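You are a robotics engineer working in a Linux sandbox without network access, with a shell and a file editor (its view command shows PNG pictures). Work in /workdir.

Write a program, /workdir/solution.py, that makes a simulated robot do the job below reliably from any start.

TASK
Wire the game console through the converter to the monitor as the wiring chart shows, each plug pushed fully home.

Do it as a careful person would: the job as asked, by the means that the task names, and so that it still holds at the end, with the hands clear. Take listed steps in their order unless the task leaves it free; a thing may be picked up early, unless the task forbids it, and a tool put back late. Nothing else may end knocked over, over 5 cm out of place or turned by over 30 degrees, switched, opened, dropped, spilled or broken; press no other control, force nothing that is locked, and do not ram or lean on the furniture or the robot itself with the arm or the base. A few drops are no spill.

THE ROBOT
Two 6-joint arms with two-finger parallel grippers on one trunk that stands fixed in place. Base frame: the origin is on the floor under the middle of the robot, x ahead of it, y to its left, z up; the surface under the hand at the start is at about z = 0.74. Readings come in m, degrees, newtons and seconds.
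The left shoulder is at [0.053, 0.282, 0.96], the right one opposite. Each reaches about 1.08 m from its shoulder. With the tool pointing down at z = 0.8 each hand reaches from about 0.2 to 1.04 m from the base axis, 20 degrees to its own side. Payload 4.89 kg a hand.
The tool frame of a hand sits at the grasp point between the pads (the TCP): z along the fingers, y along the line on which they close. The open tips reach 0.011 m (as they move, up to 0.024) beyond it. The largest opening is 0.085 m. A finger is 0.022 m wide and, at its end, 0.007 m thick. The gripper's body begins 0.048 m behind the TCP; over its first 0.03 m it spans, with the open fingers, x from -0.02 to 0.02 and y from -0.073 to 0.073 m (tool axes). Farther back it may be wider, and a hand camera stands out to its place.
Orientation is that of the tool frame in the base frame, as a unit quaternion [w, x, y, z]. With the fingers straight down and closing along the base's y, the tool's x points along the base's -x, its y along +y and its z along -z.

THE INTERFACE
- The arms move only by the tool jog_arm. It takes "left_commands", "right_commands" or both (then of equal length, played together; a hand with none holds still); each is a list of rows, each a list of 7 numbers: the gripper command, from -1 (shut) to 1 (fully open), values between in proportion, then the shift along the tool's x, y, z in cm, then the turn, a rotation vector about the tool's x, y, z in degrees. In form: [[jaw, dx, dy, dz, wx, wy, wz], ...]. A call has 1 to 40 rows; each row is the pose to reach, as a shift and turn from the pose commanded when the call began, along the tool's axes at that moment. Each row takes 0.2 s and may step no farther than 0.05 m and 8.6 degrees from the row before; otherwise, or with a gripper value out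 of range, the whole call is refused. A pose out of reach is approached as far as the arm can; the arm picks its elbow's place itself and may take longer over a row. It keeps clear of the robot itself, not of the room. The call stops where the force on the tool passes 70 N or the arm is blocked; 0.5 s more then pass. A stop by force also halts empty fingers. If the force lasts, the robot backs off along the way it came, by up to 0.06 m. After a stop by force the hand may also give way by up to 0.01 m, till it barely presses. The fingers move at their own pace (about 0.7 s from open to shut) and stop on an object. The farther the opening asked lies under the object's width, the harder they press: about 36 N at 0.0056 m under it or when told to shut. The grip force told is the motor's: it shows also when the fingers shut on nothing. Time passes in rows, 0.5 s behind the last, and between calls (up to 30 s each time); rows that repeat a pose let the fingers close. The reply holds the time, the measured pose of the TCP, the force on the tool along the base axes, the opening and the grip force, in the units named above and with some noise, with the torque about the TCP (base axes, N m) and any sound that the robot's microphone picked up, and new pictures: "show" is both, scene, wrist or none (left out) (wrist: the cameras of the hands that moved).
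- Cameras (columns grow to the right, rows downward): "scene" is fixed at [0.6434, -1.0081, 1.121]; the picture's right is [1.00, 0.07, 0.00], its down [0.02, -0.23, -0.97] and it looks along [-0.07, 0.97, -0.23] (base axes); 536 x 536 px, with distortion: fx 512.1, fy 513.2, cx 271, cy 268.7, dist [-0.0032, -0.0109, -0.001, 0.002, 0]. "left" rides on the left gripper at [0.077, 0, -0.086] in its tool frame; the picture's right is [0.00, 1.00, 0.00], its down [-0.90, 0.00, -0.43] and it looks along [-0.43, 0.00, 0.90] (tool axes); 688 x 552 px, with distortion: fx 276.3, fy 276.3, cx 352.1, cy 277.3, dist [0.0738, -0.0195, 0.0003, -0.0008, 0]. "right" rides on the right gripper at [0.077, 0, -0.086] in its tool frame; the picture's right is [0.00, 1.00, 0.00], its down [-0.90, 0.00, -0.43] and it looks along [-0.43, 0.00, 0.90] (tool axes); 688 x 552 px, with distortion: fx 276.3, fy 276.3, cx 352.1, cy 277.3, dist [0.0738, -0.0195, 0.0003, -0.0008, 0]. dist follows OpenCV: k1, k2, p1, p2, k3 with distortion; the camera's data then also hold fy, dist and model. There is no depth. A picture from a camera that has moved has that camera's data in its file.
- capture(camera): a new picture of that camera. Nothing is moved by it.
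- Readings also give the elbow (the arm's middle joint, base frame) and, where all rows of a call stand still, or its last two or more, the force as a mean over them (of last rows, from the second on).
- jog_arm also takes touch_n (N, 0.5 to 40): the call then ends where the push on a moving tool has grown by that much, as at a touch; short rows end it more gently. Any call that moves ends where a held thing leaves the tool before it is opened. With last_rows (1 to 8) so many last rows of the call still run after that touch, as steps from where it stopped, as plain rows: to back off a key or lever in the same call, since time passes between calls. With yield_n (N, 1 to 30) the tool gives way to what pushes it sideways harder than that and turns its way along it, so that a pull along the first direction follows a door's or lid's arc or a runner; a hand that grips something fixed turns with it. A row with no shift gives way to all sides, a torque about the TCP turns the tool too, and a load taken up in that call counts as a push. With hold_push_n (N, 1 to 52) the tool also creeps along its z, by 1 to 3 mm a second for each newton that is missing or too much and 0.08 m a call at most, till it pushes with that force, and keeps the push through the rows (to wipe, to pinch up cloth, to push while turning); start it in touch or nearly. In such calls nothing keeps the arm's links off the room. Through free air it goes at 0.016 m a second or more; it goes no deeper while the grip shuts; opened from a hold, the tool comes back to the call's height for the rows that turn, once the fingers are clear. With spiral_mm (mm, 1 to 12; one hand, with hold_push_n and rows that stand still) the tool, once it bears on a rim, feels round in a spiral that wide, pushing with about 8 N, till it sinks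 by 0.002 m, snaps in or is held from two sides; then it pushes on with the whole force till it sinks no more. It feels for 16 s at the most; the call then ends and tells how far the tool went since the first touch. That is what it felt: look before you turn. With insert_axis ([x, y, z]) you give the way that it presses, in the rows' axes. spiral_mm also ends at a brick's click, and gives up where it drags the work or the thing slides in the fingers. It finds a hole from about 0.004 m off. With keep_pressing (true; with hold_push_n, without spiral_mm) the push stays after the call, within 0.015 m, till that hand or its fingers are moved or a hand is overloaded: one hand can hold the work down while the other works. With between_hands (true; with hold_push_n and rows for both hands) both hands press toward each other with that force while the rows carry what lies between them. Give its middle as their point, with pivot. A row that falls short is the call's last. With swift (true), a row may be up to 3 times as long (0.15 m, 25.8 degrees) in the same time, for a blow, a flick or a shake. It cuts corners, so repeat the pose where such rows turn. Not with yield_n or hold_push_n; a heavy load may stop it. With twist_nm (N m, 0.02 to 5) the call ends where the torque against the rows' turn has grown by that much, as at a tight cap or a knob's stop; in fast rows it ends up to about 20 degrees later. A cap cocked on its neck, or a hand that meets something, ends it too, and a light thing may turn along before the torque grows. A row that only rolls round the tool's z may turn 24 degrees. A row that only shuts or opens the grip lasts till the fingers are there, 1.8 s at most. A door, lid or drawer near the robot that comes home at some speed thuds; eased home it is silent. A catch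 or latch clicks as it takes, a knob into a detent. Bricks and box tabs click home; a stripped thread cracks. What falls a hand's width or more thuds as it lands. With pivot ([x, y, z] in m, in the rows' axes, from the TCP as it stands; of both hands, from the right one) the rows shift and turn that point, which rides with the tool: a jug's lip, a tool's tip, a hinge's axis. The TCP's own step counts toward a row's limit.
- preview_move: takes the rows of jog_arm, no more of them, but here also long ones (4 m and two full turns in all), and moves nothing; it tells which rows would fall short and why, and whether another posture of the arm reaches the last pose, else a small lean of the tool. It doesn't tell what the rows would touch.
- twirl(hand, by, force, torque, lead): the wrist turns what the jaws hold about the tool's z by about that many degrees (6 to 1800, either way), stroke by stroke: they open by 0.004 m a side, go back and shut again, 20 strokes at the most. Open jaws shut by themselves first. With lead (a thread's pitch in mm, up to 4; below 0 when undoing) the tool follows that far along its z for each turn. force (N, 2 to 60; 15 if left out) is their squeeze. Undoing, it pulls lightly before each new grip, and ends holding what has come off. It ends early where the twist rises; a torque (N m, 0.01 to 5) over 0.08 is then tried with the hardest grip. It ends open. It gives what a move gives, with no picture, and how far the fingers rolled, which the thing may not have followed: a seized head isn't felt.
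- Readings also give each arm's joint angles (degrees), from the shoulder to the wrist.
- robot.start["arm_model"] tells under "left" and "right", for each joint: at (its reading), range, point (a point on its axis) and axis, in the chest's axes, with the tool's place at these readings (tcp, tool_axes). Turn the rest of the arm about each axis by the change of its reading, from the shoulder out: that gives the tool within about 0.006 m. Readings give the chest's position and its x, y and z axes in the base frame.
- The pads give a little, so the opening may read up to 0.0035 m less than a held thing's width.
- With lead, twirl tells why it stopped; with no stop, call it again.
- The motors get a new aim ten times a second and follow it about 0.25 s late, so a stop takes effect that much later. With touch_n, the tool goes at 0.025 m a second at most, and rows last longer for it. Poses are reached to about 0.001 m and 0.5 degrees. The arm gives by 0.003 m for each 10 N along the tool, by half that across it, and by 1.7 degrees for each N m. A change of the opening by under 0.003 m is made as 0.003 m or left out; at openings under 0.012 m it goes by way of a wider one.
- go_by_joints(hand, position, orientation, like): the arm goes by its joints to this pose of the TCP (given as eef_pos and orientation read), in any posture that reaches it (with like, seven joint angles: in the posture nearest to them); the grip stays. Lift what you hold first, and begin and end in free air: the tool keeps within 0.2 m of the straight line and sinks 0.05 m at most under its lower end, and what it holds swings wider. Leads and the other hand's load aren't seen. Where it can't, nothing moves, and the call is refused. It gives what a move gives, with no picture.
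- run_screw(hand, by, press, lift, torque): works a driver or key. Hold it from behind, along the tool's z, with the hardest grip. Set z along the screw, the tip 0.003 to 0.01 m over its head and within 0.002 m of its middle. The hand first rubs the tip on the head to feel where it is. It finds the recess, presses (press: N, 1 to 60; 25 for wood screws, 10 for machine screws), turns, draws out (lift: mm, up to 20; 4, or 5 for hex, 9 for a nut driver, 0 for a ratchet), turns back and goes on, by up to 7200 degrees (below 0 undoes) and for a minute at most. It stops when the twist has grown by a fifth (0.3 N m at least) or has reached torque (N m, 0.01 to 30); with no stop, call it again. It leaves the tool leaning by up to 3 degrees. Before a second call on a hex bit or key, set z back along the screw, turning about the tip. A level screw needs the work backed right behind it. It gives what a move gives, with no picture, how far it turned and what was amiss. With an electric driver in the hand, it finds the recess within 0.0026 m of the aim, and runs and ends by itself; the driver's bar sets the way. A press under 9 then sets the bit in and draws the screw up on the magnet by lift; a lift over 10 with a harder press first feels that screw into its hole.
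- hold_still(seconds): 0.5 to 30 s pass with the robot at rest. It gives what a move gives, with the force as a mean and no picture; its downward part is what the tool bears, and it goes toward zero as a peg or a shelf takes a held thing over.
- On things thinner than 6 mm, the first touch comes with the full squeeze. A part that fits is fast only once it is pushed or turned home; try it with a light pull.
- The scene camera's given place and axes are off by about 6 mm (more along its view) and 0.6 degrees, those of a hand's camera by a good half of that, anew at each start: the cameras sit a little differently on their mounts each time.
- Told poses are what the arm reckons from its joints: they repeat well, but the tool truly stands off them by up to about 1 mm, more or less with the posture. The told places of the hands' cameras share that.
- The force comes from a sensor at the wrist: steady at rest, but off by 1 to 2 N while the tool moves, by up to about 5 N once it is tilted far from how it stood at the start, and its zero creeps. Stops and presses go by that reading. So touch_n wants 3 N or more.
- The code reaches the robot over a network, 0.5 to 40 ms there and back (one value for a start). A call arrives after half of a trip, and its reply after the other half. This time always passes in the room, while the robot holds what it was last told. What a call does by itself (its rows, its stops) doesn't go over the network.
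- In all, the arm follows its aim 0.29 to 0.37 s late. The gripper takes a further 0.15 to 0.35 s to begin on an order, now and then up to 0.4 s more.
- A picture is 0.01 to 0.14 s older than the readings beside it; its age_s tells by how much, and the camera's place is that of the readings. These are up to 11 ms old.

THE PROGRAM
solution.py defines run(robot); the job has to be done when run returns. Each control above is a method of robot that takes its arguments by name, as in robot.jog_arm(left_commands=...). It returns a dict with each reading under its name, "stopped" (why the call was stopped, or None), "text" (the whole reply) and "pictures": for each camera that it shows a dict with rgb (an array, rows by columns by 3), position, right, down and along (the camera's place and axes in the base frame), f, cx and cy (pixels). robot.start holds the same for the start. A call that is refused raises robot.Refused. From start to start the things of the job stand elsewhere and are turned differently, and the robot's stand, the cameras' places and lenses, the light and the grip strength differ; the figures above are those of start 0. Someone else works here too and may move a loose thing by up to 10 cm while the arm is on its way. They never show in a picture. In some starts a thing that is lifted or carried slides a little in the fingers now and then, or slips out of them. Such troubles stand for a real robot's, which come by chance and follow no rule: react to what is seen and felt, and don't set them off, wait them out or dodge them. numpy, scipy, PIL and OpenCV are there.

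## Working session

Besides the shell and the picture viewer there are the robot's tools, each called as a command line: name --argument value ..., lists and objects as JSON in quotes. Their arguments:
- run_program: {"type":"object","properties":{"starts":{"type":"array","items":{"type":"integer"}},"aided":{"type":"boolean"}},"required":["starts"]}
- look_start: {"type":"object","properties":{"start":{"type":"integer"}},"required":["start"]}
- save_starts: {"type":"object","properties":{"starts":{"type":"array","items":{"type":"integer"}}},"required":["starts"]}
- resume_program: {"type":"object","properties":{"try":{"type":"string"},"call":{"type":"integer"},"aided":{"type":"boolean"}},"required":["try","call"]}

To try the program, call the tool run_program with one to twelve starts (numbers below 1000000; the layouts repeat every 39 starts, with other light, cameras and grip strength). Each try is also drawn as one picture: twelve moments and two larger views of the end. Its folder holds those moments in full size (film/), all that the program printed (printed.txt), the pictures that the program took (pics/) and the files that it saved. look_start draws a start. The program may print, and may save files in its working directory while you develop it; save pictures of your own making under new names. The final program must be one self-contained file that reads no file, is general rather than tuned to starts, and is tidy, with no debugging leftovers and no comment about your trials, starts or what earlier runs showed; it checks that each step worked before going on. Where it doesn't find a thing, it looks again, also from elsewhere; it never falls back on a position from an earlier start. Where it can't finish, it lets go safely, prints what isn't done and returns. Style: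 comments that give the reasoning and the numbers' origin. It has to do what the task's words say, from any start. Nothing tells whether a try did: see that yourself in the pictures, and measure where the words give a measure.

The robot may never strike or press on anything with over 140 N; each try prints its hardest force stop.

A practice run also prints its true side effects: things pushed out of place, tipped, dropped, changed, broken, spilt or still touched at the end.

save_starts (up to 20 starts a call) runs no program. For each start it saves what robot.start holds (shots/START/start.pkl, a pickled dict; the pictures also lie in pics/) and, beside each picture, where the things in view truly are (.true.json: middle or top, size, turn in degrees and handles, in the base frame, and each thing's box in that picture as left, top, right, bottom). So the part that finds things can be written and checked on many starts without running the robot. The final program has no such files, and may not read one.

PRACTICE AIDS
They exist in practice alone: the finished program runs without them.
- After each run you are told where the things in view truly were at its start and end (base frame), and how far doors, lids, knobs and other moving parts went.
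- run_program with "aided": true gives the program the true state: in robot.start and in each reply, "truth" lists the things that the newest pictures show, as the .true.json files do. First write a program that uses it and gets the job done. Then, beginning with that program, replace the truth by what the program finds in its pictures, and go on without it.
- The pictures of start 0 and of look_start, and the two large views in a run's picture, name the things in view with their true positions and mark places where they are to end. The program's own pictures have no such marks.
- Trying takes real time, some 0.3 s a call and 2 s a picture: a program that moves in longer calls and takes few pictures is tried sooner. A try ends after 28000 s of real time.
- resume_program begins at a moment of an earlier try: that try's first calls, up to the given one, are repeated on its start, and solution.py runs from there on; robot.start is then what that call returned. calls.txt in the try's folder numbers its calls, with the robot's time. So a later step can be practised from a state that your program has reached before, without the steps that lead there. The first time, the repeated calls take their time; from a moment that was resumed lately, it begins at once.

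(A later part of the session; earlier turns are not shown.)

View /workdir/view/a.png

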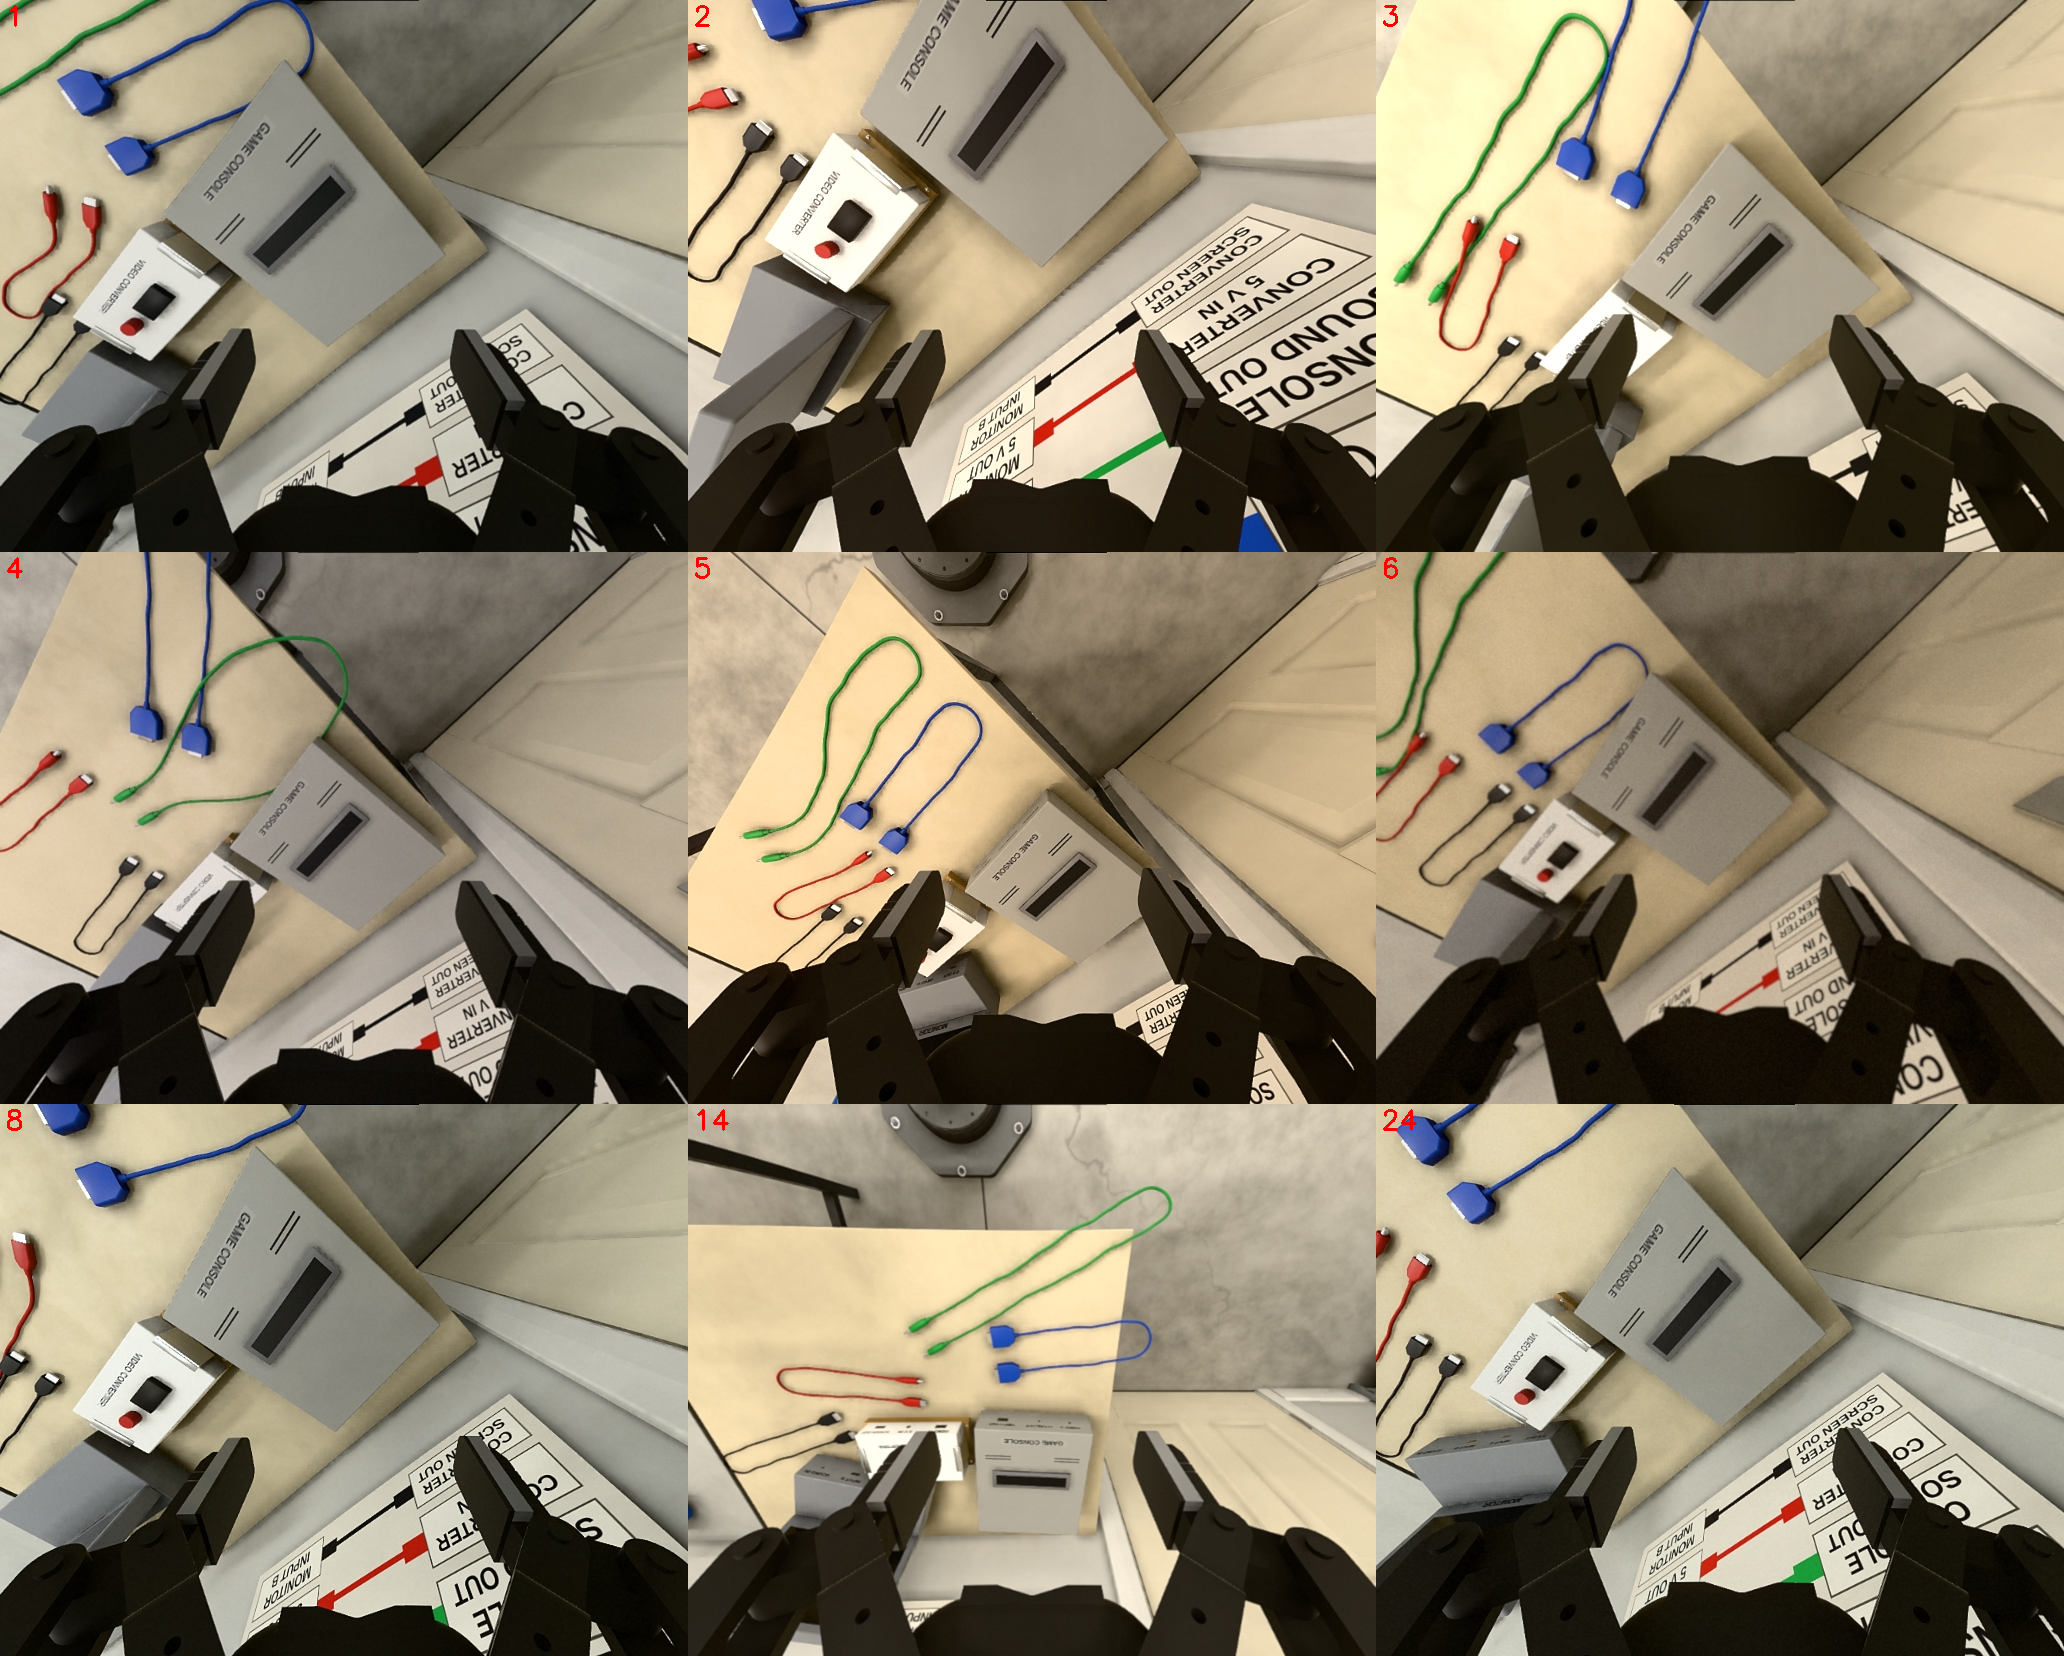

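```bash
cd /workdir; cat > lib0.py <<'E'
import numpy as np, cv2, pickle, json
from scipy.spatial.transform import Rotation as Rot
def unit(v): v=np.asarray(v,float); return v/np.linalg.norm(v)
def quat2R(q): return Rot.from_quat([q[1],q[2],q[3],q[0]]).as_matrix()
def toolR(head,lean=0.0):
    """head: deg, direction of -x tool; lean: fingers point forward by that"""
    R0=np.diag([-1.,1,-1])
    return Rot.from_euler('z',head,degrees=True).as_matrix()@Rot.from_euler('y',-lean,degrees=True).as_matrix()@R0
class Arm:
    def __init__(s,robot,name):
        s.r=robot; s.n=name; s.jaw=1.0; s.upd(robot.start)
    def upd(s,o):
        s.o=o; s.p=np.array(o[s.n+'_eef_pos']); s.R=quat2R(o[s.n+'_orientation'])
    def jog(s,rows,**k):
        o=s.r.jog_arm(**{s.n+'_commands':[[float(a) for a in r] for r in rows]},**k); s.upd(o); return o
    def rows(s,p,R,step=0.04,ang=8,jaw=None,n=None):
        if jaw is not None: s.jaw=jaw
        d=s.R.T@(np.array(p)-s.p); w=Rot.from_matrix(s.R.T@R).as_rotvec(degrees=True)
        n=n or max(1,int(np.ceil(max(np.linalg.norm(d)/step,np.linalg.norm(w)/ang))))
        return [[s.jaw,*(d*100*i/n),*(w*i/n)] for i in range(1,n+1)]
    def go(s,p,R=None,step=0.04,ang=8,jaw=None,**k):
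        R=s.R if R is None else R
        rows=s.rows(p,R,step,ang,jaw)
        o=s.jog(rows+[rows[-1]],**k)
        print(s.n,'go',np.round(p,4),'err mm',np.round((s.p-p)*1000,1),'deg',np.round(Rot.from_matrix(R@s.R.T).as_rotvec(degrees=True),2),o['stopped'],'t',o['t'],'J',o[s.n+'_joint angles'])
        return o
    def snap(s,name):
        o=s.r.capture(camera=s.n); pic=o['pictures'][s.n]
        pickle.dump(dict(pic=pic,p=s.p,R=s.R,truth=o.get('truth')),open(name+'.pkl','wb'))
        return pic
E
cat > body.py <<'E'
def run(robot):
    L=Arm(robot,'left'); Rr=Arm(robot,'right')
    print(json.dumps(robot.start.get('truth'))[:3000])
    h=49.
    u=np.array([np.cos(np.radians(h)),np.sin(np.radians(h)),0]); v=np.array([-u[1],u[0],0]); z=np.array([0,0,1.])
    c=np.array([0.602,0.251,0.74])-u*0.125
    Rr.go(Rr.p+np.array([-0.1,-0.25,0]))
    L.go(c-u*0.10-v*0.2+z*0.3,toolR(h,0)); L.snap('a0')
    for i,off in enumerate([-0.0,-0.2,-0.42]):
        L.go(c-u*0.12+v*off+z*0.15,toolR(h,30)); L.snap(f'b{i}')
        L.go(c-u*0.06+v*off+z*0.06,toolR(h,30)); o=L.snap(f'c{i}')
        print(robot.capture(camera='scene')['text'])
        L.go(c-u*0.12+v*off+z*0.15,toolR(h,30))
    L.go(c-u*0.10-v*0.2+z*0.25,toolR(h,0))
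    for i,(p,hh) in enumerate([([0.51,0.045],-81),([0.635,-0.252],-72),([0.594,-0.075],155),([0.743,-0.123],122)]):
        if i==2:
            L.go(L.p,toolR(0))
            L.go(np.array([0.5,0.3,1.05]),toolR(0))
            L=Rr
            L.go(np.array([*p,1.0]),toolR(60))
        L.go(np.array([*p,0.9]),toolR(hh,0))
        L.go(np.array([*p,0.79]),toolR(hh,0)); L.snap(f'p{i}')
        L.go(np.array([*p,0.9]),toolR(hh,0))
E
cat lib0.py body.py > solution.py
```

```text
(no output)
```

run_program --starts '[0]' --aided true

```text
start 0: the program ran to its end; ended at 56 s after 41 calls; force stops 0; side effects: none; picture: runs/003_start0/film.png
truly, at the start (base frame, m): video lead middle [0.488, 0.18, 0.743]; video lead plug middle [0.479, 0.04, 0.747], turned -171.0 degrees; video lead plug middle [0.542, 0.05, 0.747], turned -171.0 degrees; sound lead middle [0.493, -0.089, 0.742]; sound lead plug middle [0.614, -0.259, 0.746], turned -162.0 degrees; sound lead plug middle [0.655, -0.246, 0.746], turned -162.0 degrees; power lead middle [0.688, -0.153, 0.742]; power lead plug middle [0.584, -0.095, 0.746], turned 65.0 degrees; power lead plug middle [0.603, -0.056, 0.745], turned 65.0 degrees; screen lead middle [0.818, -0.242, 0.742]; screen lead plug middle [0.724, -0.135, 0.745], turned 32.0 degrees; screen lead plug middle [0.762, -0.112, 0.745], turned 32.0 degrees; light switch rocker middle [0.837, 0.342, 1.193], turned to 7.0 degrees (shut -7.0, open 7.0); game console middle [0.602, 0.251, 0.774], turned -41.0 degrees; door lever middle [0.573, 0.66, 1.021], turned to -0.0 degrees (shut 0.0, open 40.0)
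truly, at the end (base frame, m): video lead middle [0.488, 0.18, 0.743]; video lead plug middle [0.479, 0.04, 0.747], turned -171.0 degrees; video lead plug middle [0.542, 0.05, 0.747], turned -171.0 degrees; sound lead middle [0.493, -0.089, 0.742]; sound lead plug middle [0.614, -0.259, 0.746], turned -162.0 degrees; sound lead plug middle [0.655, -0.246, 0.746], turned -162.0 degrees; power lead middle [0.688, -0.153, 0.742]; power lead plug middle [0.584, -0.095, 0.746], turned 65.0 degrees; power lead plug middle [0.603, -0.056, 0.745], turned 65.0 degrees; screen lead middle [0.818, -0.242, 0.742]; screen lead plug middle [0.724, -0.135, 0.745], turned 32.0 degrees; screen lead plug middle [0.762, -0.112, 0.745], turned 32.0 degrees; rig monitor middle [0.926, -0.088, 0.852], turned -52.0 degrees; game console middle [0.602, 0.251, 0.774], turned -41.0 degrees; door lever middle [0.573, 0.66, 1.021], turned to -0.0 degrees (shut 0.0, open 40.0)
truly, parts that move: light switch rocker turns from -7 (shut) to 7 (open) degrees: 7 at the start, 7 to 7 on the way, 7 at the end; door lever turns from 0 (shut) to 40 (open) degrees: -0 at the start, -0 to -0 on the way, -0 at the end
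[41.2, 79.3, 0.0, 1.9, 81.2, 119.9, 90.3]
left go [ 0.7976 -0.1642  0.8   ] err mm [-45.7 -12.8  59.5] deg [0.16 0.1  0.38] None t 18.6 J [39.9, 81.9, 0.0, 1.1, 84.1, 119.9, 88.3]
taken
left go [ 0.7582 -0.2094  0.89  ] err mm [ -6.5  31.1 -28.8] deg [0.3  0.25 0.59] None t 19.5 J [40.0, 81.8, 0.0, 1.1, 84.3, 119.9, 88.2]
left go [ 0.6053 -0.05    0.99  ] err mm [-0.6  0.3 -0.6] deg [0.1  0.05 0.07] None t 21.8 J [30.0, 31.9, 0.0, 71.3, 103.3, 89.9, 78.9]
left go [0.51  0.045 0.9  ] err mm [ 0.2 -0.6  0.1] deg [ 0.16  0.01 -0.49] None t 26.1 J [26.6, 19.9, 0.0, 103.9, 123.8, 90.0, -53.9]
left go [0.51  0.045 0.79 ] err mm [ 0.1  0.  -0.5] deg [ 0.    0.   -0.01] None t 27.6 J [26.6, 30.1, 0.0, 109.0, 139.1, 90.0, -54.5]
left go [0.51  0.045 0.9  ] err mm [-0.5 -0.1  0.3] deg [ 0.16  0.01 -0.01] None t 29.1 J [26.6, 19.7, 0.0, 104.0, 123.8, 90.0, -54.4]
left go [ 0.635 -0.252  0.9  ] err mm [-1.5 -1.1 -1.9] deg [-0.45 -0.24  0.59] None t 31.8 J [40.9, 64.6, 0.0, 25.5, 89.7, 90.3, -31.7]
left go [ 0.635 -0.252  0.79 ] err mm [ 0.9 -0.3  0.6] deg [0.08 0.51 0.02] None t 33.2 J [40.8, 67.4, 0.0, 36.2, 103.9, 90.3, -31.2]
left go [ 0.635 -0.252  0.9  ] err mm [ 0.2  0.4 -0.5] deg [ 0.09 -0.07 -0.55] None t 34.7 J [40.7, 64.0, 0.0, 26.7, 90.8, 89.9, -30.8]
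left go [ 0.6352 -0.2516  0.8995] err mm [0.  0.1 0.1] deg [0.11 0.11 0.34] None t 37.4 J [40.7, 63.9, 0.0, 26.9, 90.9, 90.0, 40.4]
left go [0.5  0.3  1.05] err mm [-1.  -0.7  2.3] deg [ 0.   -0.23 -0.11] None t 41.3 J [-1.7, -6.2, 0.0, 109.1, 102.7, 90.0, -1.6]
right go [ 0.594 -0.075  1.   ] err mm [ 0.4  0.  -0.9] deg [ 0.06 -0.1   0.1 ] None t 44.4 J [20.7, 20.4, 0.0, 86.9, 107.2, 90.0, -39.2]
right go [ 0.594 -0.075  0.9  ] err mm [0.2 0.1 0.3] deg [ 0.34 -0.07 -0.04] None t 47.6 J [20.8, 25.9, 0.0, 94.8, 120.5, 90.3, -134.1]
right go [ 0.594 -0.075  0.79 ] err mm [0.6 0.6 0.4] deg [-0.25 -0.06  0.07] None t 49.1 J [20.6, 35.0, 0.0, 99.8, 134.8, 89.8, -134.3]
right go [ 0.594 -0.075  0.9  ] err mm [-0.4 -0.2  0. ] deg [-0.25 -0.06  0.07] None t 50.6 J [20.6, 25.6, 0.0, 95.2, 121.0, 89.8, -134.3]
right go [ 0.743 -0.123  0.9  ] err mm [-0.1  0.3  0.3] deg [ 0.12  0.46 -0.1 ] None t 52.5 J [13.3, 39.1, 0.0, 73.1, 112.6, 90.3, -108.8]
right go [ 0.743 -0.123  0.79 ] err mm [-0.6  0.4  0.2] deg [ 0.26 -0.01 -0.1 ] None t 54.0 J [13.2, 46.5, 0.0, 77.7, 124.1, 90.2, -108.9]
right go [ 0.743 -0.123  0.9  ] err mm [ 0.2 -0.6 -0.2] deg [-0.27 -0.25 -0.1 ] None t 55.5 J [13.0, 39.4, 0.0, 72.6, 111.7, 89.6, -109.1]
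```

```bash
cd /workdir; ls runs/003_start0 runs/003_start0/*/ | head -80; cut -c1-250 runs/003_start0/printed.txt | head -12; head -8 runs/003_start0/calls.txt | cut -c1-200
cat > tools/pk.py <<'E'
import sys,pickle,cv2,numpy as np
out=sys.argv[1]; cols=int(sys.argv[2]); fs=sys.argv[3:]
ims=[]
for f in fs:
    d=pickle.load(open(f,'rb')); im=d['pic']['rgb'][...,::-1].copy()
    cv2.putText(im,f.split('/')[-1][:-4],(5,25),0,0.7,(0,0,255),2); ims.append(im)
while len(ims)%cols: ims.append(ims[0]*0)
cv2.imwrite(out,np.vstack([np.hstack(ims[i:i+cols]) for i in range(0,len(ims),cols)]))
E
d=runs/003_start0; d=$(dirname $(find $d -name a0.pkl)); python3 tools/pk.py view/a.png 3 $d/b?.pkl $d/c?.pkl; python3 tools/pk.py view/b.png 2 $d/p?.pkl
```

```text
runs/003_start0:
a0.pkl
b0.pkl
b1.pkl
b2.pkl
c0.pkl
c1.pkl
c2.pkl
calls.txt
film
film.png
p0.pkl
p1.pkl
p2.pkl
p3.pkl
pics
printed.txt
solution.py

runs/003_start0/film/:
00_0s.png
01_7s.png
02_9s.png
03_14s.png
04_14s.png
05_19s.png
06_26s.png
07_32s.png
08_37s.png
09_44s.png
10_51s.png
11_56s.png

runs/003_start0/pics/:
000_left.json
000_left.png
000_right.json
000_right.png
000_scene.json
000_scene.png
003_left.json
003_left.png
006_left.json
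006_left.png
008_left.json
008_left.png
009_scene.json
009_scene.png
012_left.json
012_left.png
015_left.json
015_left.png
016_scene.json
016_scene.png
019_left.json
019_left.png
021_left.json
021_left.png
022_scene.json
022_scene.png
028_left.json
028_left.png
033_left.json
033_left.png
042_right.json
042_right.png
047_right.json
047_right.png
[{"name": "video lead", "centre": [0.488, 0.18, 0.743], "corners": [[0.475, 0.063, 0.747], [0.538, 0.074, 0.747], [0.496, 0.274, 0.742], [0.45, 0.266, 0.742]], "top_z": 0.747}, {"name": "video lead plug", "centre": [0.479, 0.04, 0.747], "size": [0.03
right go [ 0.5025 -0.4555  1.1068] err mm [-0.5 -0.4 -0.1] deg [-0.11  0.    0.  ] None t 2.3 J [-22.3, -9.2, 0.0, 103.7, 94.5, 89.9, -22.3]
left go [ 0.6053 -0.05    1.04  ] err mm [-0.  -0.5 -0.5] deg [-0.16 -0.2  -0.18] None t 4.8 J [30.1, 31.0, 0.0, 65.3, 96.1, 90.0, 79.3]
left go [0.4413 0.0661 0.89  ] err mm [ 0.7  0.4 -0.2] deg [0.22 0.43 0.03] None t 7.1 J [41.4, 18.0, 0.0, 114.7, 132.9, 120.2, 90.4]
left go [0.4806 0.1114 0.8   ] err mm [ 0.2 -0.2 -0.3] deg [-0.16 -0.14  0.01] None t 8.6 J [34.8, 28.1, 0.0, 119.6, 151.1, 119.8, 82.7]
taken
left go [0.4413 0.0661 0.89  ] err mm [-0.2  1.2 -0.3] deg [-0.16 -0.14  0.01] None t 10.2 J [41.3, 17.9, 0.0, 114.4, 132.0, 120.0, 90.3]
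left go [ 0.5922 -0.0651  0.89  ] err mm [-0.6 -0.9  0.6] deg [ 0.14  0.15 -0.15] None t 12.3 J [41.4, 40.2, 0.0, 77.8, 117.9, 120.0, 90.6]
left go [ 0.6316 -0.0198  0.8   ] err mm [ 0.  -0.3  0.6] deg [ 0.11 -0.08  0.38] None t 13.8 J [36.5, 46.4, 0.0, 82.8, 132.0, 119.8, 84.4]
taken
left go [ 0.5922 -0.0651  0.89  ] err mm [ 0.7 -0.4 -0.6] deg [ 0.04  0.11 -0.17] None t 15.3 J [41.3, 40.4, 0.0, 77.7, 117.9, 120.0, 90.5]
left go [ 0.7582 -0.2094  0.89  ] err mm [-25.9  23.1  -1.1] deg [ 0.2   0.03 -0.11] None t 17.5 J [41.2, 79.3, 0.0, 1.9, 81.2, 119.9, 90.3]
1 2.3 s jog_arm
2 4.8 s jog_arm
3 4.8 s capture
4 7.1 s jog_arm
5 7.1 s capture
6 8.6 s jog_arm
7 8.7 s capture
8 8.7 s capture
```

View /workdir/view/a.png

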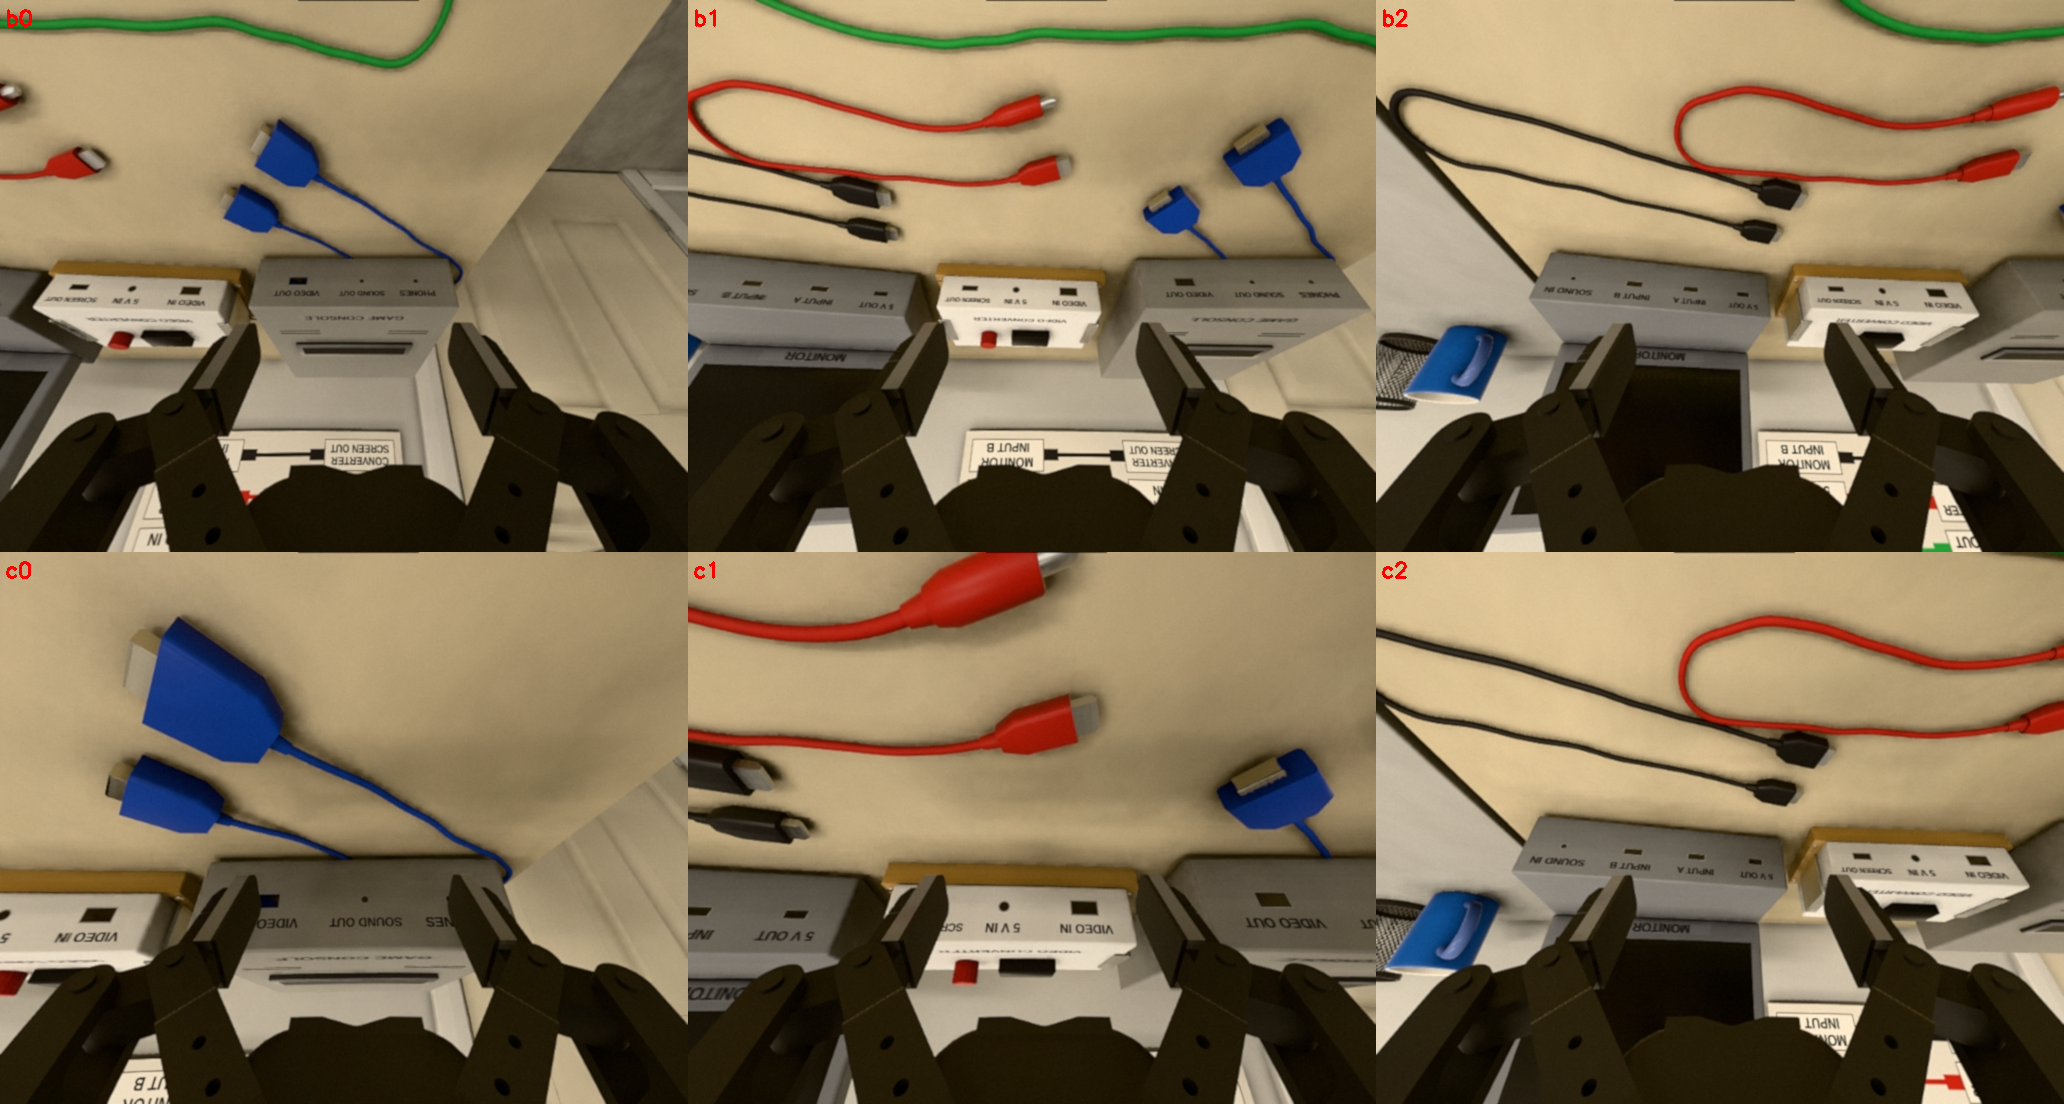

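View /workdir/view/b.png

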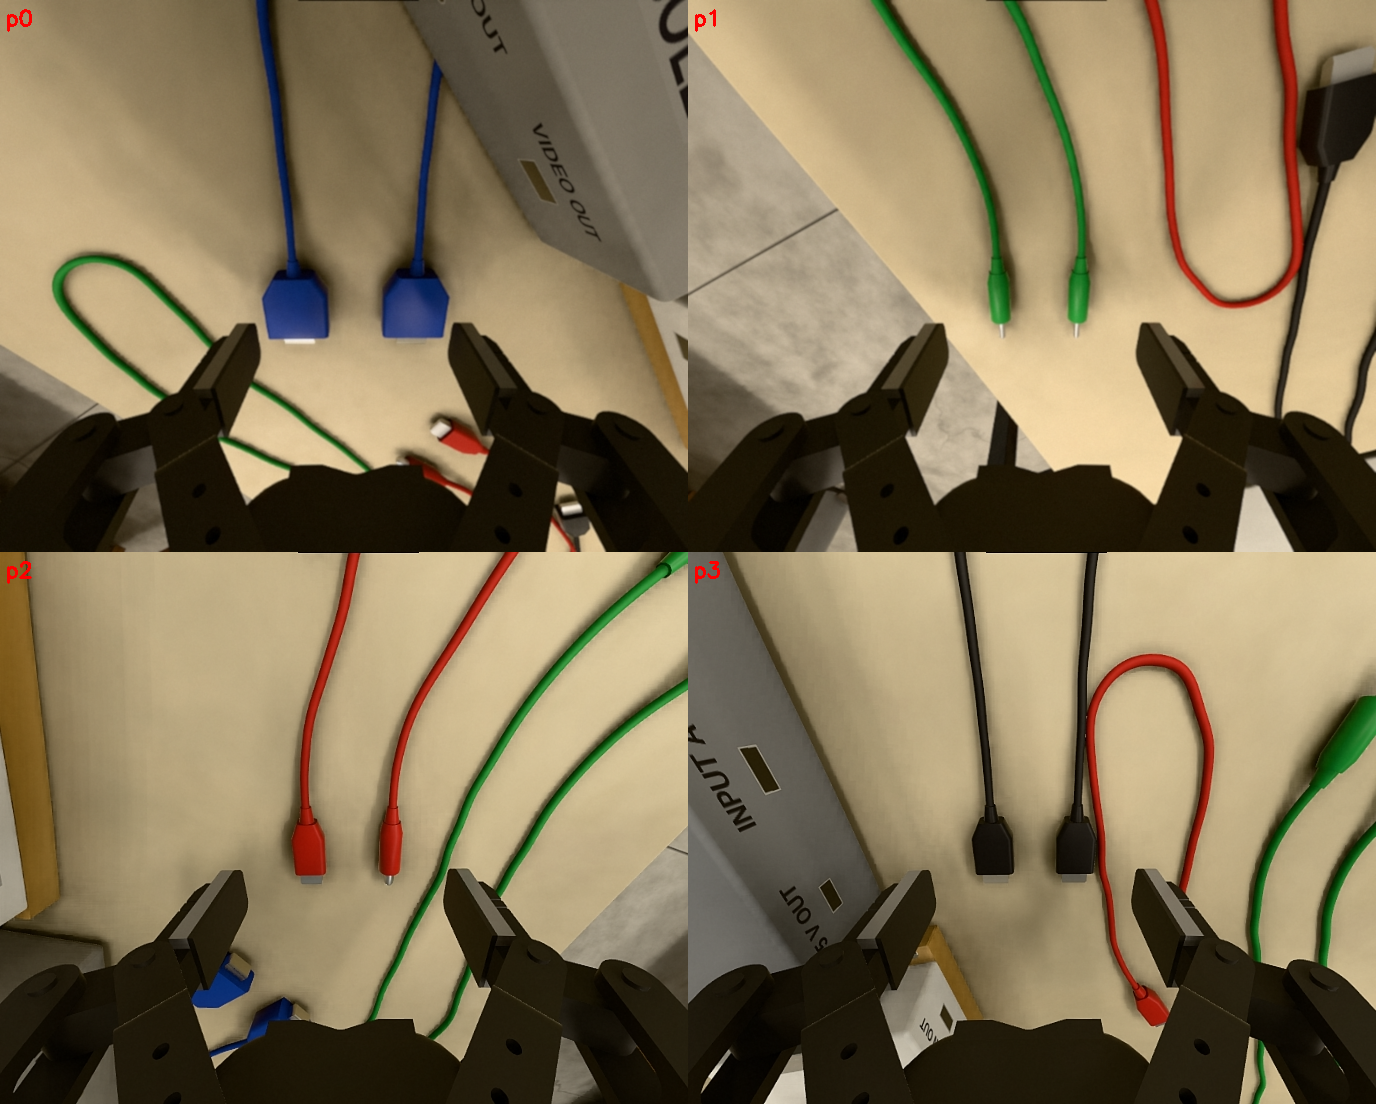

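```bash
cd /workdir; python3 - <<'E'
import cv2,numpy as np
d='runs/003_start0/pics/'
ims=[cv2.resize(cv2.imread(d+f)[130:400,170:536],None,fx=2,fy=2,interpolation=cv2.INTER_CUBIC) for f in ['009_scene.png','016_scene.png']]
cv2.imwrite('view/a.png',np.hstack(ims))
E
cat > body.py <<'E'
def run(robot):
    L=Arm(robot,'left'); Rr=Arm(robot,'right')
    # the left camera looks at the right gripper from the side
    def camview(A,pos,along,down):
        along=unit(along); down=unit(down-along*(along@down)); right=np.cross(down,along)
        Rc=np.stack([right,down,along],1)
        Rt=np.array([[0,1,0],[-.9022,0,-.4313],[-.4313,0,.9022]]).T
        R=Rc@Rt.T
        A.go(np.array(pos)-R@np.array([0.077,0,-0.086]),R)
    Rr.go(np.array([0.45,-0.2,1.0]),toolR(0))
    L.go(np.array([0.45,0.2,1.1]),toolR(-90))
    L.go(np.array([0.45,0.02,1.1]),toolR(-90,60))
    for k,(hh,jaw) in enumerate([(0,1),(0,-0.7),(90,-0.7),(90,-0.4),(90,0.1),(90,1),(-90,-0.7)]):
        Rr.go(np.array([0.45,-0.2,1.0]),toolR(hh),jaw=jaw)
        robot.hold_still(seconds=1.0)
        o=robot.capture(camera='left')
        print(o.keys(), robot.hold_still(seconds=.5)['right_grip_width'])
        pickle.dump(dict(pic=o['pictures']['left'],p=Rr.p,R=Rr.R),open(f'g{k}.pkl','wb'))
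        Rr.snap(f'own{k}')
E
cat lib0.py body.py > solution.py
```

```text
(no output)
```

View /workdir/view/a.png

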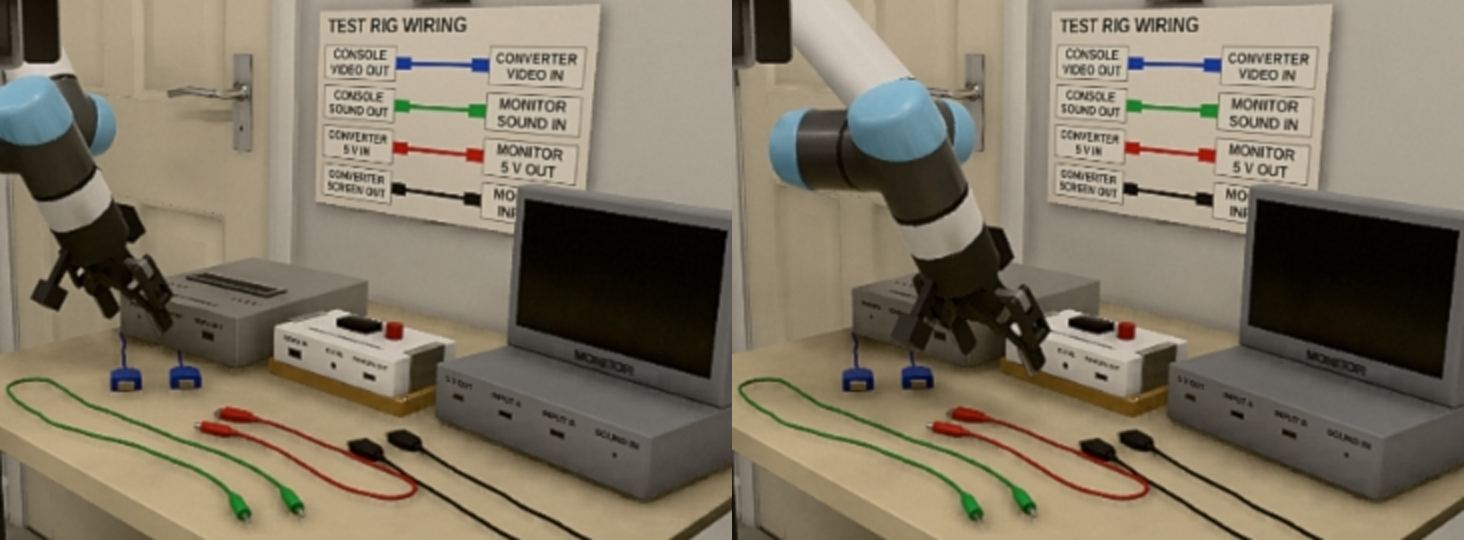

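run_program --starts '[1]'

```text
start 1: the program ran to its end; ended at 39 s after 38 calls; force stops 0; side effects: none; picture: runs/004_start1/film.png
truly, at the start (base frame, m): video lead middle [0.521, 0.075, 0.743]; video lead plug middle [0.542, -0.064, 0.747], turned -158.0 degrees; video lead plug middle [0.602, -0.04, 0.747], turned -158.0 degrees; sound lead middle [0.458, -0.019, 0.742]; sound lead plug middle [0.528, -0.232, 0.746], turned -156.0 degrees; sound lead plug middle [0.568, -0.214, 0.746], turned -156.0 degrees; power lead middle [0.761, -0.211, 0.742]; power lead plug middle [0.66, -0.157, 0.746], turned 72.0 degrees; power lead plug middle [0.674, -0.115, 0.745], turned 72.0 degrees; screen lead middle [0.919, -0.302, 0.742]; screen lead plug middle [0.806, -0.216, 0.745], turned 44.0 degrees; screen lead plug middle [0.838, -0.186, 0.745], turned 44.0 degrees; game console middle [0.679, 0.167, 0.774], turned -47.0 degrees; light switch rocker middle [0.872, 0.236, 1.193], turned to 7.0 degrees (shut -7.0, open 7.0); door lever middle [0.609, 0.554, 1.021], turned to -0.0 degrees (shut 0.0, open 40.0)
truly, at the end (base frame, m): video lead middle [0.521, 0.075, 0.743]; video lead plug middle [0.542, -0.064, 0.747], turned -158.0 degrees; video lead plug middle [0.602, -0.04, 0.747], turned -158.0 degrees; sound lead middle [0.458, -0.019, 0.742]; sound lead plug middle [0.528, -0.232, 0.746], turned -156.0 degrees; sound lead plug middle [0.568, -0.214, 0.746], turned -156.0 degrees; power lead middle [0.761, -0.211, 0.742]; power lead plug middle [0.66, -0.157, 0.746], turned 72.0 degrees; power lead plug middle [0.674, -0.115, 0.745], turned 72.0 degrees; screen lead middle [0.919, -0.302, 0.742]; screen lead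 plug middle [0.806, -0.216, 0.745], turned 44.0 degrees; screen lead plug middle [0.838, -0.186, 0.745], turned 44.0 degrees; game console middle [0.679, 0.167, 0.774], turned -47.0 degrees
truly, parts that move: light switch rocker turns from -7 (shut) to 7 (open) degrees: 7 at the start, 7 to 7 on the way, 7 at the end; door lever turns from 0 (shut) to 40 (open) degrees: -0 at the start, -0 to -0 on the way, -0 at the end
right go [ 0.45 -0.2   1.  ] err mm [-0.4 -0.1 -0.4] deg [0.11 0.   0.11] None t 1.9 J [12.1, -5.2, 0.0, 116.4, 111.2, 90.1, 12.2]
left go [0.45 0.2  1.1 ] err mm [ 0.2  0.5 -0.1] deg [ 0.08  0.24 -0.08] None t 5.2 J [12.0, -8.7, 0.0, 104.4, 96.0, 90.0, -77.9]
left go [0.45 0.02 1.1 ] err mm [-1.   0.1 -0.2] deg [-0.38 -0.03  0.11] None t 7.6 J [8.1, -4.0, 0.0, 122.2, 131.5, 31.2, -74.5]
right go [ 0.45 -0.2   1.  ] err mm [-0.3 -0.2 -0.3] deg [0.   0.   0.11] None t 8.7 J [12.1, -5.2, 0.0, 116.4, 111.2, 90.0, 12.1]
dict_keys(['stopped', 'text', 'taken', 'pictures']) 0.085
right go [ 0.45 -0.2   1.  ] err mm [0.6 0.3 0.6] deg [ 0.    0.   -0.46] None t 13.0 J [12.1, -5.1, 0.0, 116.1, 111.1, 90.0, 11.6]
dict_keys(['stopped', 'text', 'taken', 'pictures']) 0.0129
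right go [ 0.45 -0.2   1.  ] err mm [ 0.2  0.5 -0.3] deg [-0.   -0.16  0.32] None t 18.9 J [12.0, -5.1, 0.0, 116.2, 111.0, 90.0, -77.7]
dict_keys(['stopped', 'text', 'taken', 'pictures']) 0.0129
right go [ 0.45 -0.2   1.  ] err mm [ 0.2  0.5 -0.2] deg [-0.   -0.16 -0.08] None t 23.2 J [12.0, -5.1, 0.0, 116.2, 111.0, 90.0, -78.1]
dict_keys(['stopped', 'text', 'taken', 'pictures']) 0.0261
right go [ 0.45 -0.2   1.  ] err mm [-0.5 -1.2 -0.2] deg [-0.24  0.41 -0.16] None t 26.9 J [11.8, -5.6, 0.0, 116.8, 111.6, 89.9, -78.3]
dict_keys(['stopped', 'text', 'taken', 'pictures']) 0.0468
right go [ 0.45 -0.2   1.  ] err mm [ 0.2  0.2 -0.3] deg [-0.   -0.16 -0.08] None t 30.6 J [12.0, -5.1, 0.0, 116.2, 111.0, 90.0, -78.1]
dict_keys(['stopped', 'text', 'taken', 'pictures']) 0.0846
right go [ 0.45 -0.2   1.  ] err mm [-0.2  1.1  0.4] deg [ 0.35  0.18 81.98] None t 36.4 J [12.3, -5.0, 0.0, 116.1, 110.9, 90.3, -175.7]
dict_keys(['stopped', 'text', 'taken', 'pictures']) 0.0125
```

```bash
cd /workdir; cat > tools/cam.py <<'E'
import numpy as np,cv2,pickle
class Cam:
    def __init__(s,pic):
        s.pic=pic; s.rgb=pic['rgb']; s.p=np.array(pic['position'],float)
        R=np.stack([pic['right'],pic['down'],pic['along']],1); U,_,V=np.linalg.svd(R); s.R=U@V
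        s.K=np.array([[pic['f'],0,pic['cx']],[0,pic.get('fy',pic['f']),pic['cy']],[0,0,1]]); s.d=np.array(pic['dist'],float)
    def proj(s,P):
        P=np.asarray(P,float); Q=(P-s.p)@s.R; x=Q[...,0]/Q[...,2]; y=Q[...,1]/Q[...,2]
        k1,k2,p1,p2,k3=s.d; r=x*x+y*y; r=np.minimum(r,3.); g=1+k1*r+k2*r*r+k3*r**3
        xd=x*g+2*p1*x*y+p2*(r+2*x*x); yd=y*g+p1*(r+2*y*y)+2*p2*x*y
        return np.stack([xd*s.K[0,0]+s.K[0,2],yd*s.K[1,1]+s.K[1,2]],-1)
    def ray(s,uv):
        n=cv2.undistortPointsIter(np.asarray(uv,float).reshape(-1,1,2),s.K,s.d,None,None,(3,30,1e-9)).reshape(-1,2)
        return np.c_[n,np.ones(len(n))]@s.R.T
    def plane(s,o,a,b,A,B,res):
        """rectify: o + a*A + b*B; A cols, B rows"""
        aa=np.arange(A[0],A[1],res); bb=np.arange(B[0],B[1],res)
        P=np.array(o)+aa[None,:,None]*np.array(a)+bb[:,None,None]*np.array(b)
        uv=s.proj(P).astype(np.float32)
        return cv2.remap(s.rgb,uv[...,0],uv[...,1],cv2.INTER_CUBIC)
def grid(im,A,B,res,step=0.01,lab=2,col=(255,255,0)):
    im=np.ascontiguousarray(im); o=im.copy()
    for k in range(int(np.ceil(A[0]/step)),int(A[1]/step)+1):
        x=int(round((k*step-A[0])/res)); cv2.line(o,(x,0),(x,im.shape[0]),col,1)
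    for k in range(int(np.ceil(B[0]/step)),int(B[1]/step)+1):
        y=int(round((k*step-B[0])/res)); cv2.line(o,(0,y),(im.shape[1],y),col,1)
    im=cv2.addWeighted(im,.75,o,.25,0)
    for k in range(int(np.ceil(A[0]/step)),int(A[1]/step)+1):
        if k%lab==0: cv2.putText(im,str(int(round(k*step*1000))),(int((k*step-A[0])/res)-8,10),0,.35,(255,0,255),1)
    for k in range(int(np.ceil(B[0]/step)),int(B[1]/step)+1):
        if k%lab==0: cv2.putText(im,str(int(round(k*step*1000))),(0,int((k*step-B[0])/res)+4),0,.35,(255,0,255),1)
    return im
def load(f): return pickle.load(open(f,'rb'))
def save(f,im): cv2.imwrite(f,im[...,::-1])
E
python3 - <<'E'
import sys; sys.path.insert(0,'tools')
from cam import *
ims=[]
for k in [1,2,3,4,5]:
    d=load(f'runs/004_start1/g{k}.pkl'); c=Cam(d['pic'])
    a=d['R'][:,0] if k==1 else d['R'][:,1]
    A=(-.08,.11) if k==1 else (-.08,.08); B=(-.22,.04)
    im=c.plane(d['p'],a,d['R'][:,2],A,B,0.0005)
    im=(255*(im/255.)**0.5).astype(np.uint8)
    ims.append(grid(im,A,B,0.0005))
save('view/a.png',np.hstack(ims))
E
```

```text
(no output)
```

View /workdir/view/a.png

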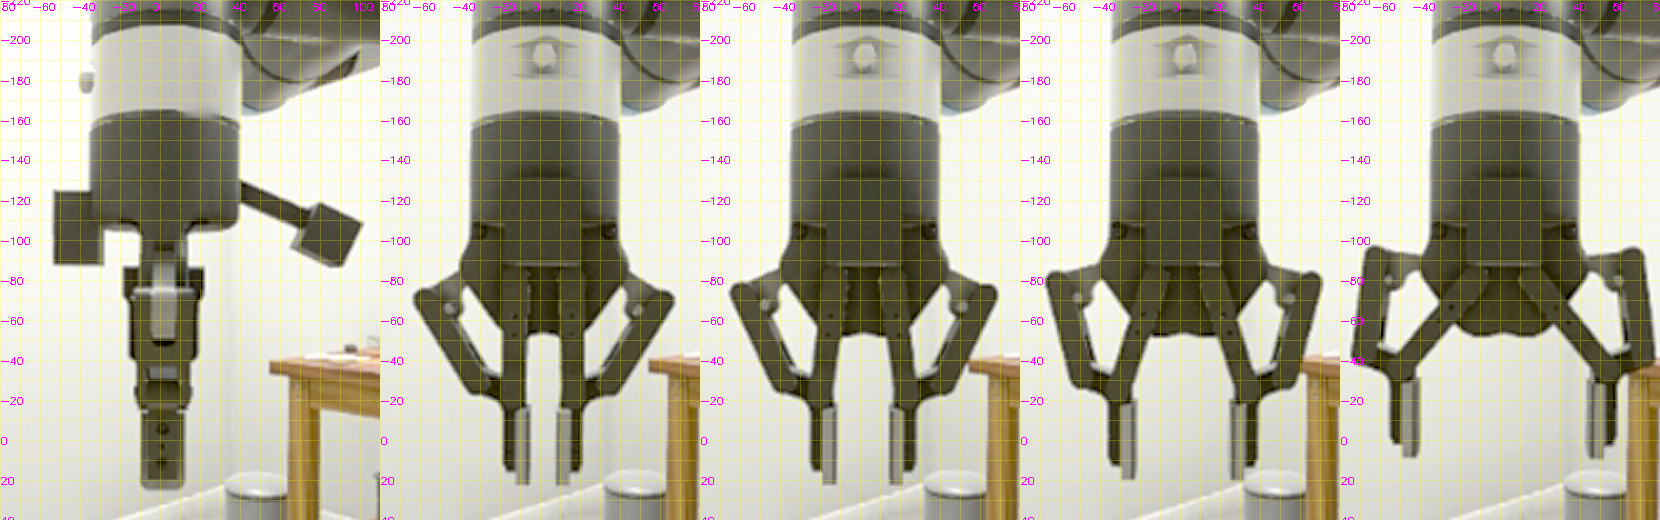

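```bash
cd /workdir; python3 - <<'E'
import sys; sys.path.insert(0,'tools')
from cam import *
D='runs/003_start0/'
def fr(h): 
    u=np.array([np.cos(np.radians(h)),np.sin(np.radians(h)),0]); return u,np.array([u[1],-u[0],0])
ims=[]
for f,c0,h,dep,W in [('b0',[0.602,0.251],49,.125,.12),('c0',[0.602,0.251],49,.125,.12),('b2',[0.926,-0.088],38,.075,.12),('c2',[0.926,-0.088],38,.075,.12)]:
    u,r=fr(h); o=np.array([*c0,.74])-u*dep
    c=Cam(load(D+f+'.pkl')['pic']); A=(-W-.01,W+.01);B=(-.08,.01)
    ims.append(grid(c.plane(o,r,[0,0,-1],A,B,.0003),A,B,.0003,lab=1))
save('view/a.png',np.vstack([np.hstack(ims[:2]),np.hstack(ims[2:])]))
ims=[]
for f,c0,h,z in [('p0',[0.479,0.04],-81,.7475),('p1',[0.614,-0.259],-72,.746),('p2',[0.584,-0.095],155,.746),('p2',[0.603,-0.056],155,.745),('p3',[0.724,-0.135],122,.745)]:
    u,r=fr(h); c=Cam(load(D+f+'.pkl')['pic']); A=(-.025,.025);B=(-.04,.05)
    ims.append(grid(c.plane([*c0,z],r,-u,A,B,.00015),A,B,.00015,step=.005))
save('view/b.png',np.hstack(ims))
E
```

```text
(no output)
```

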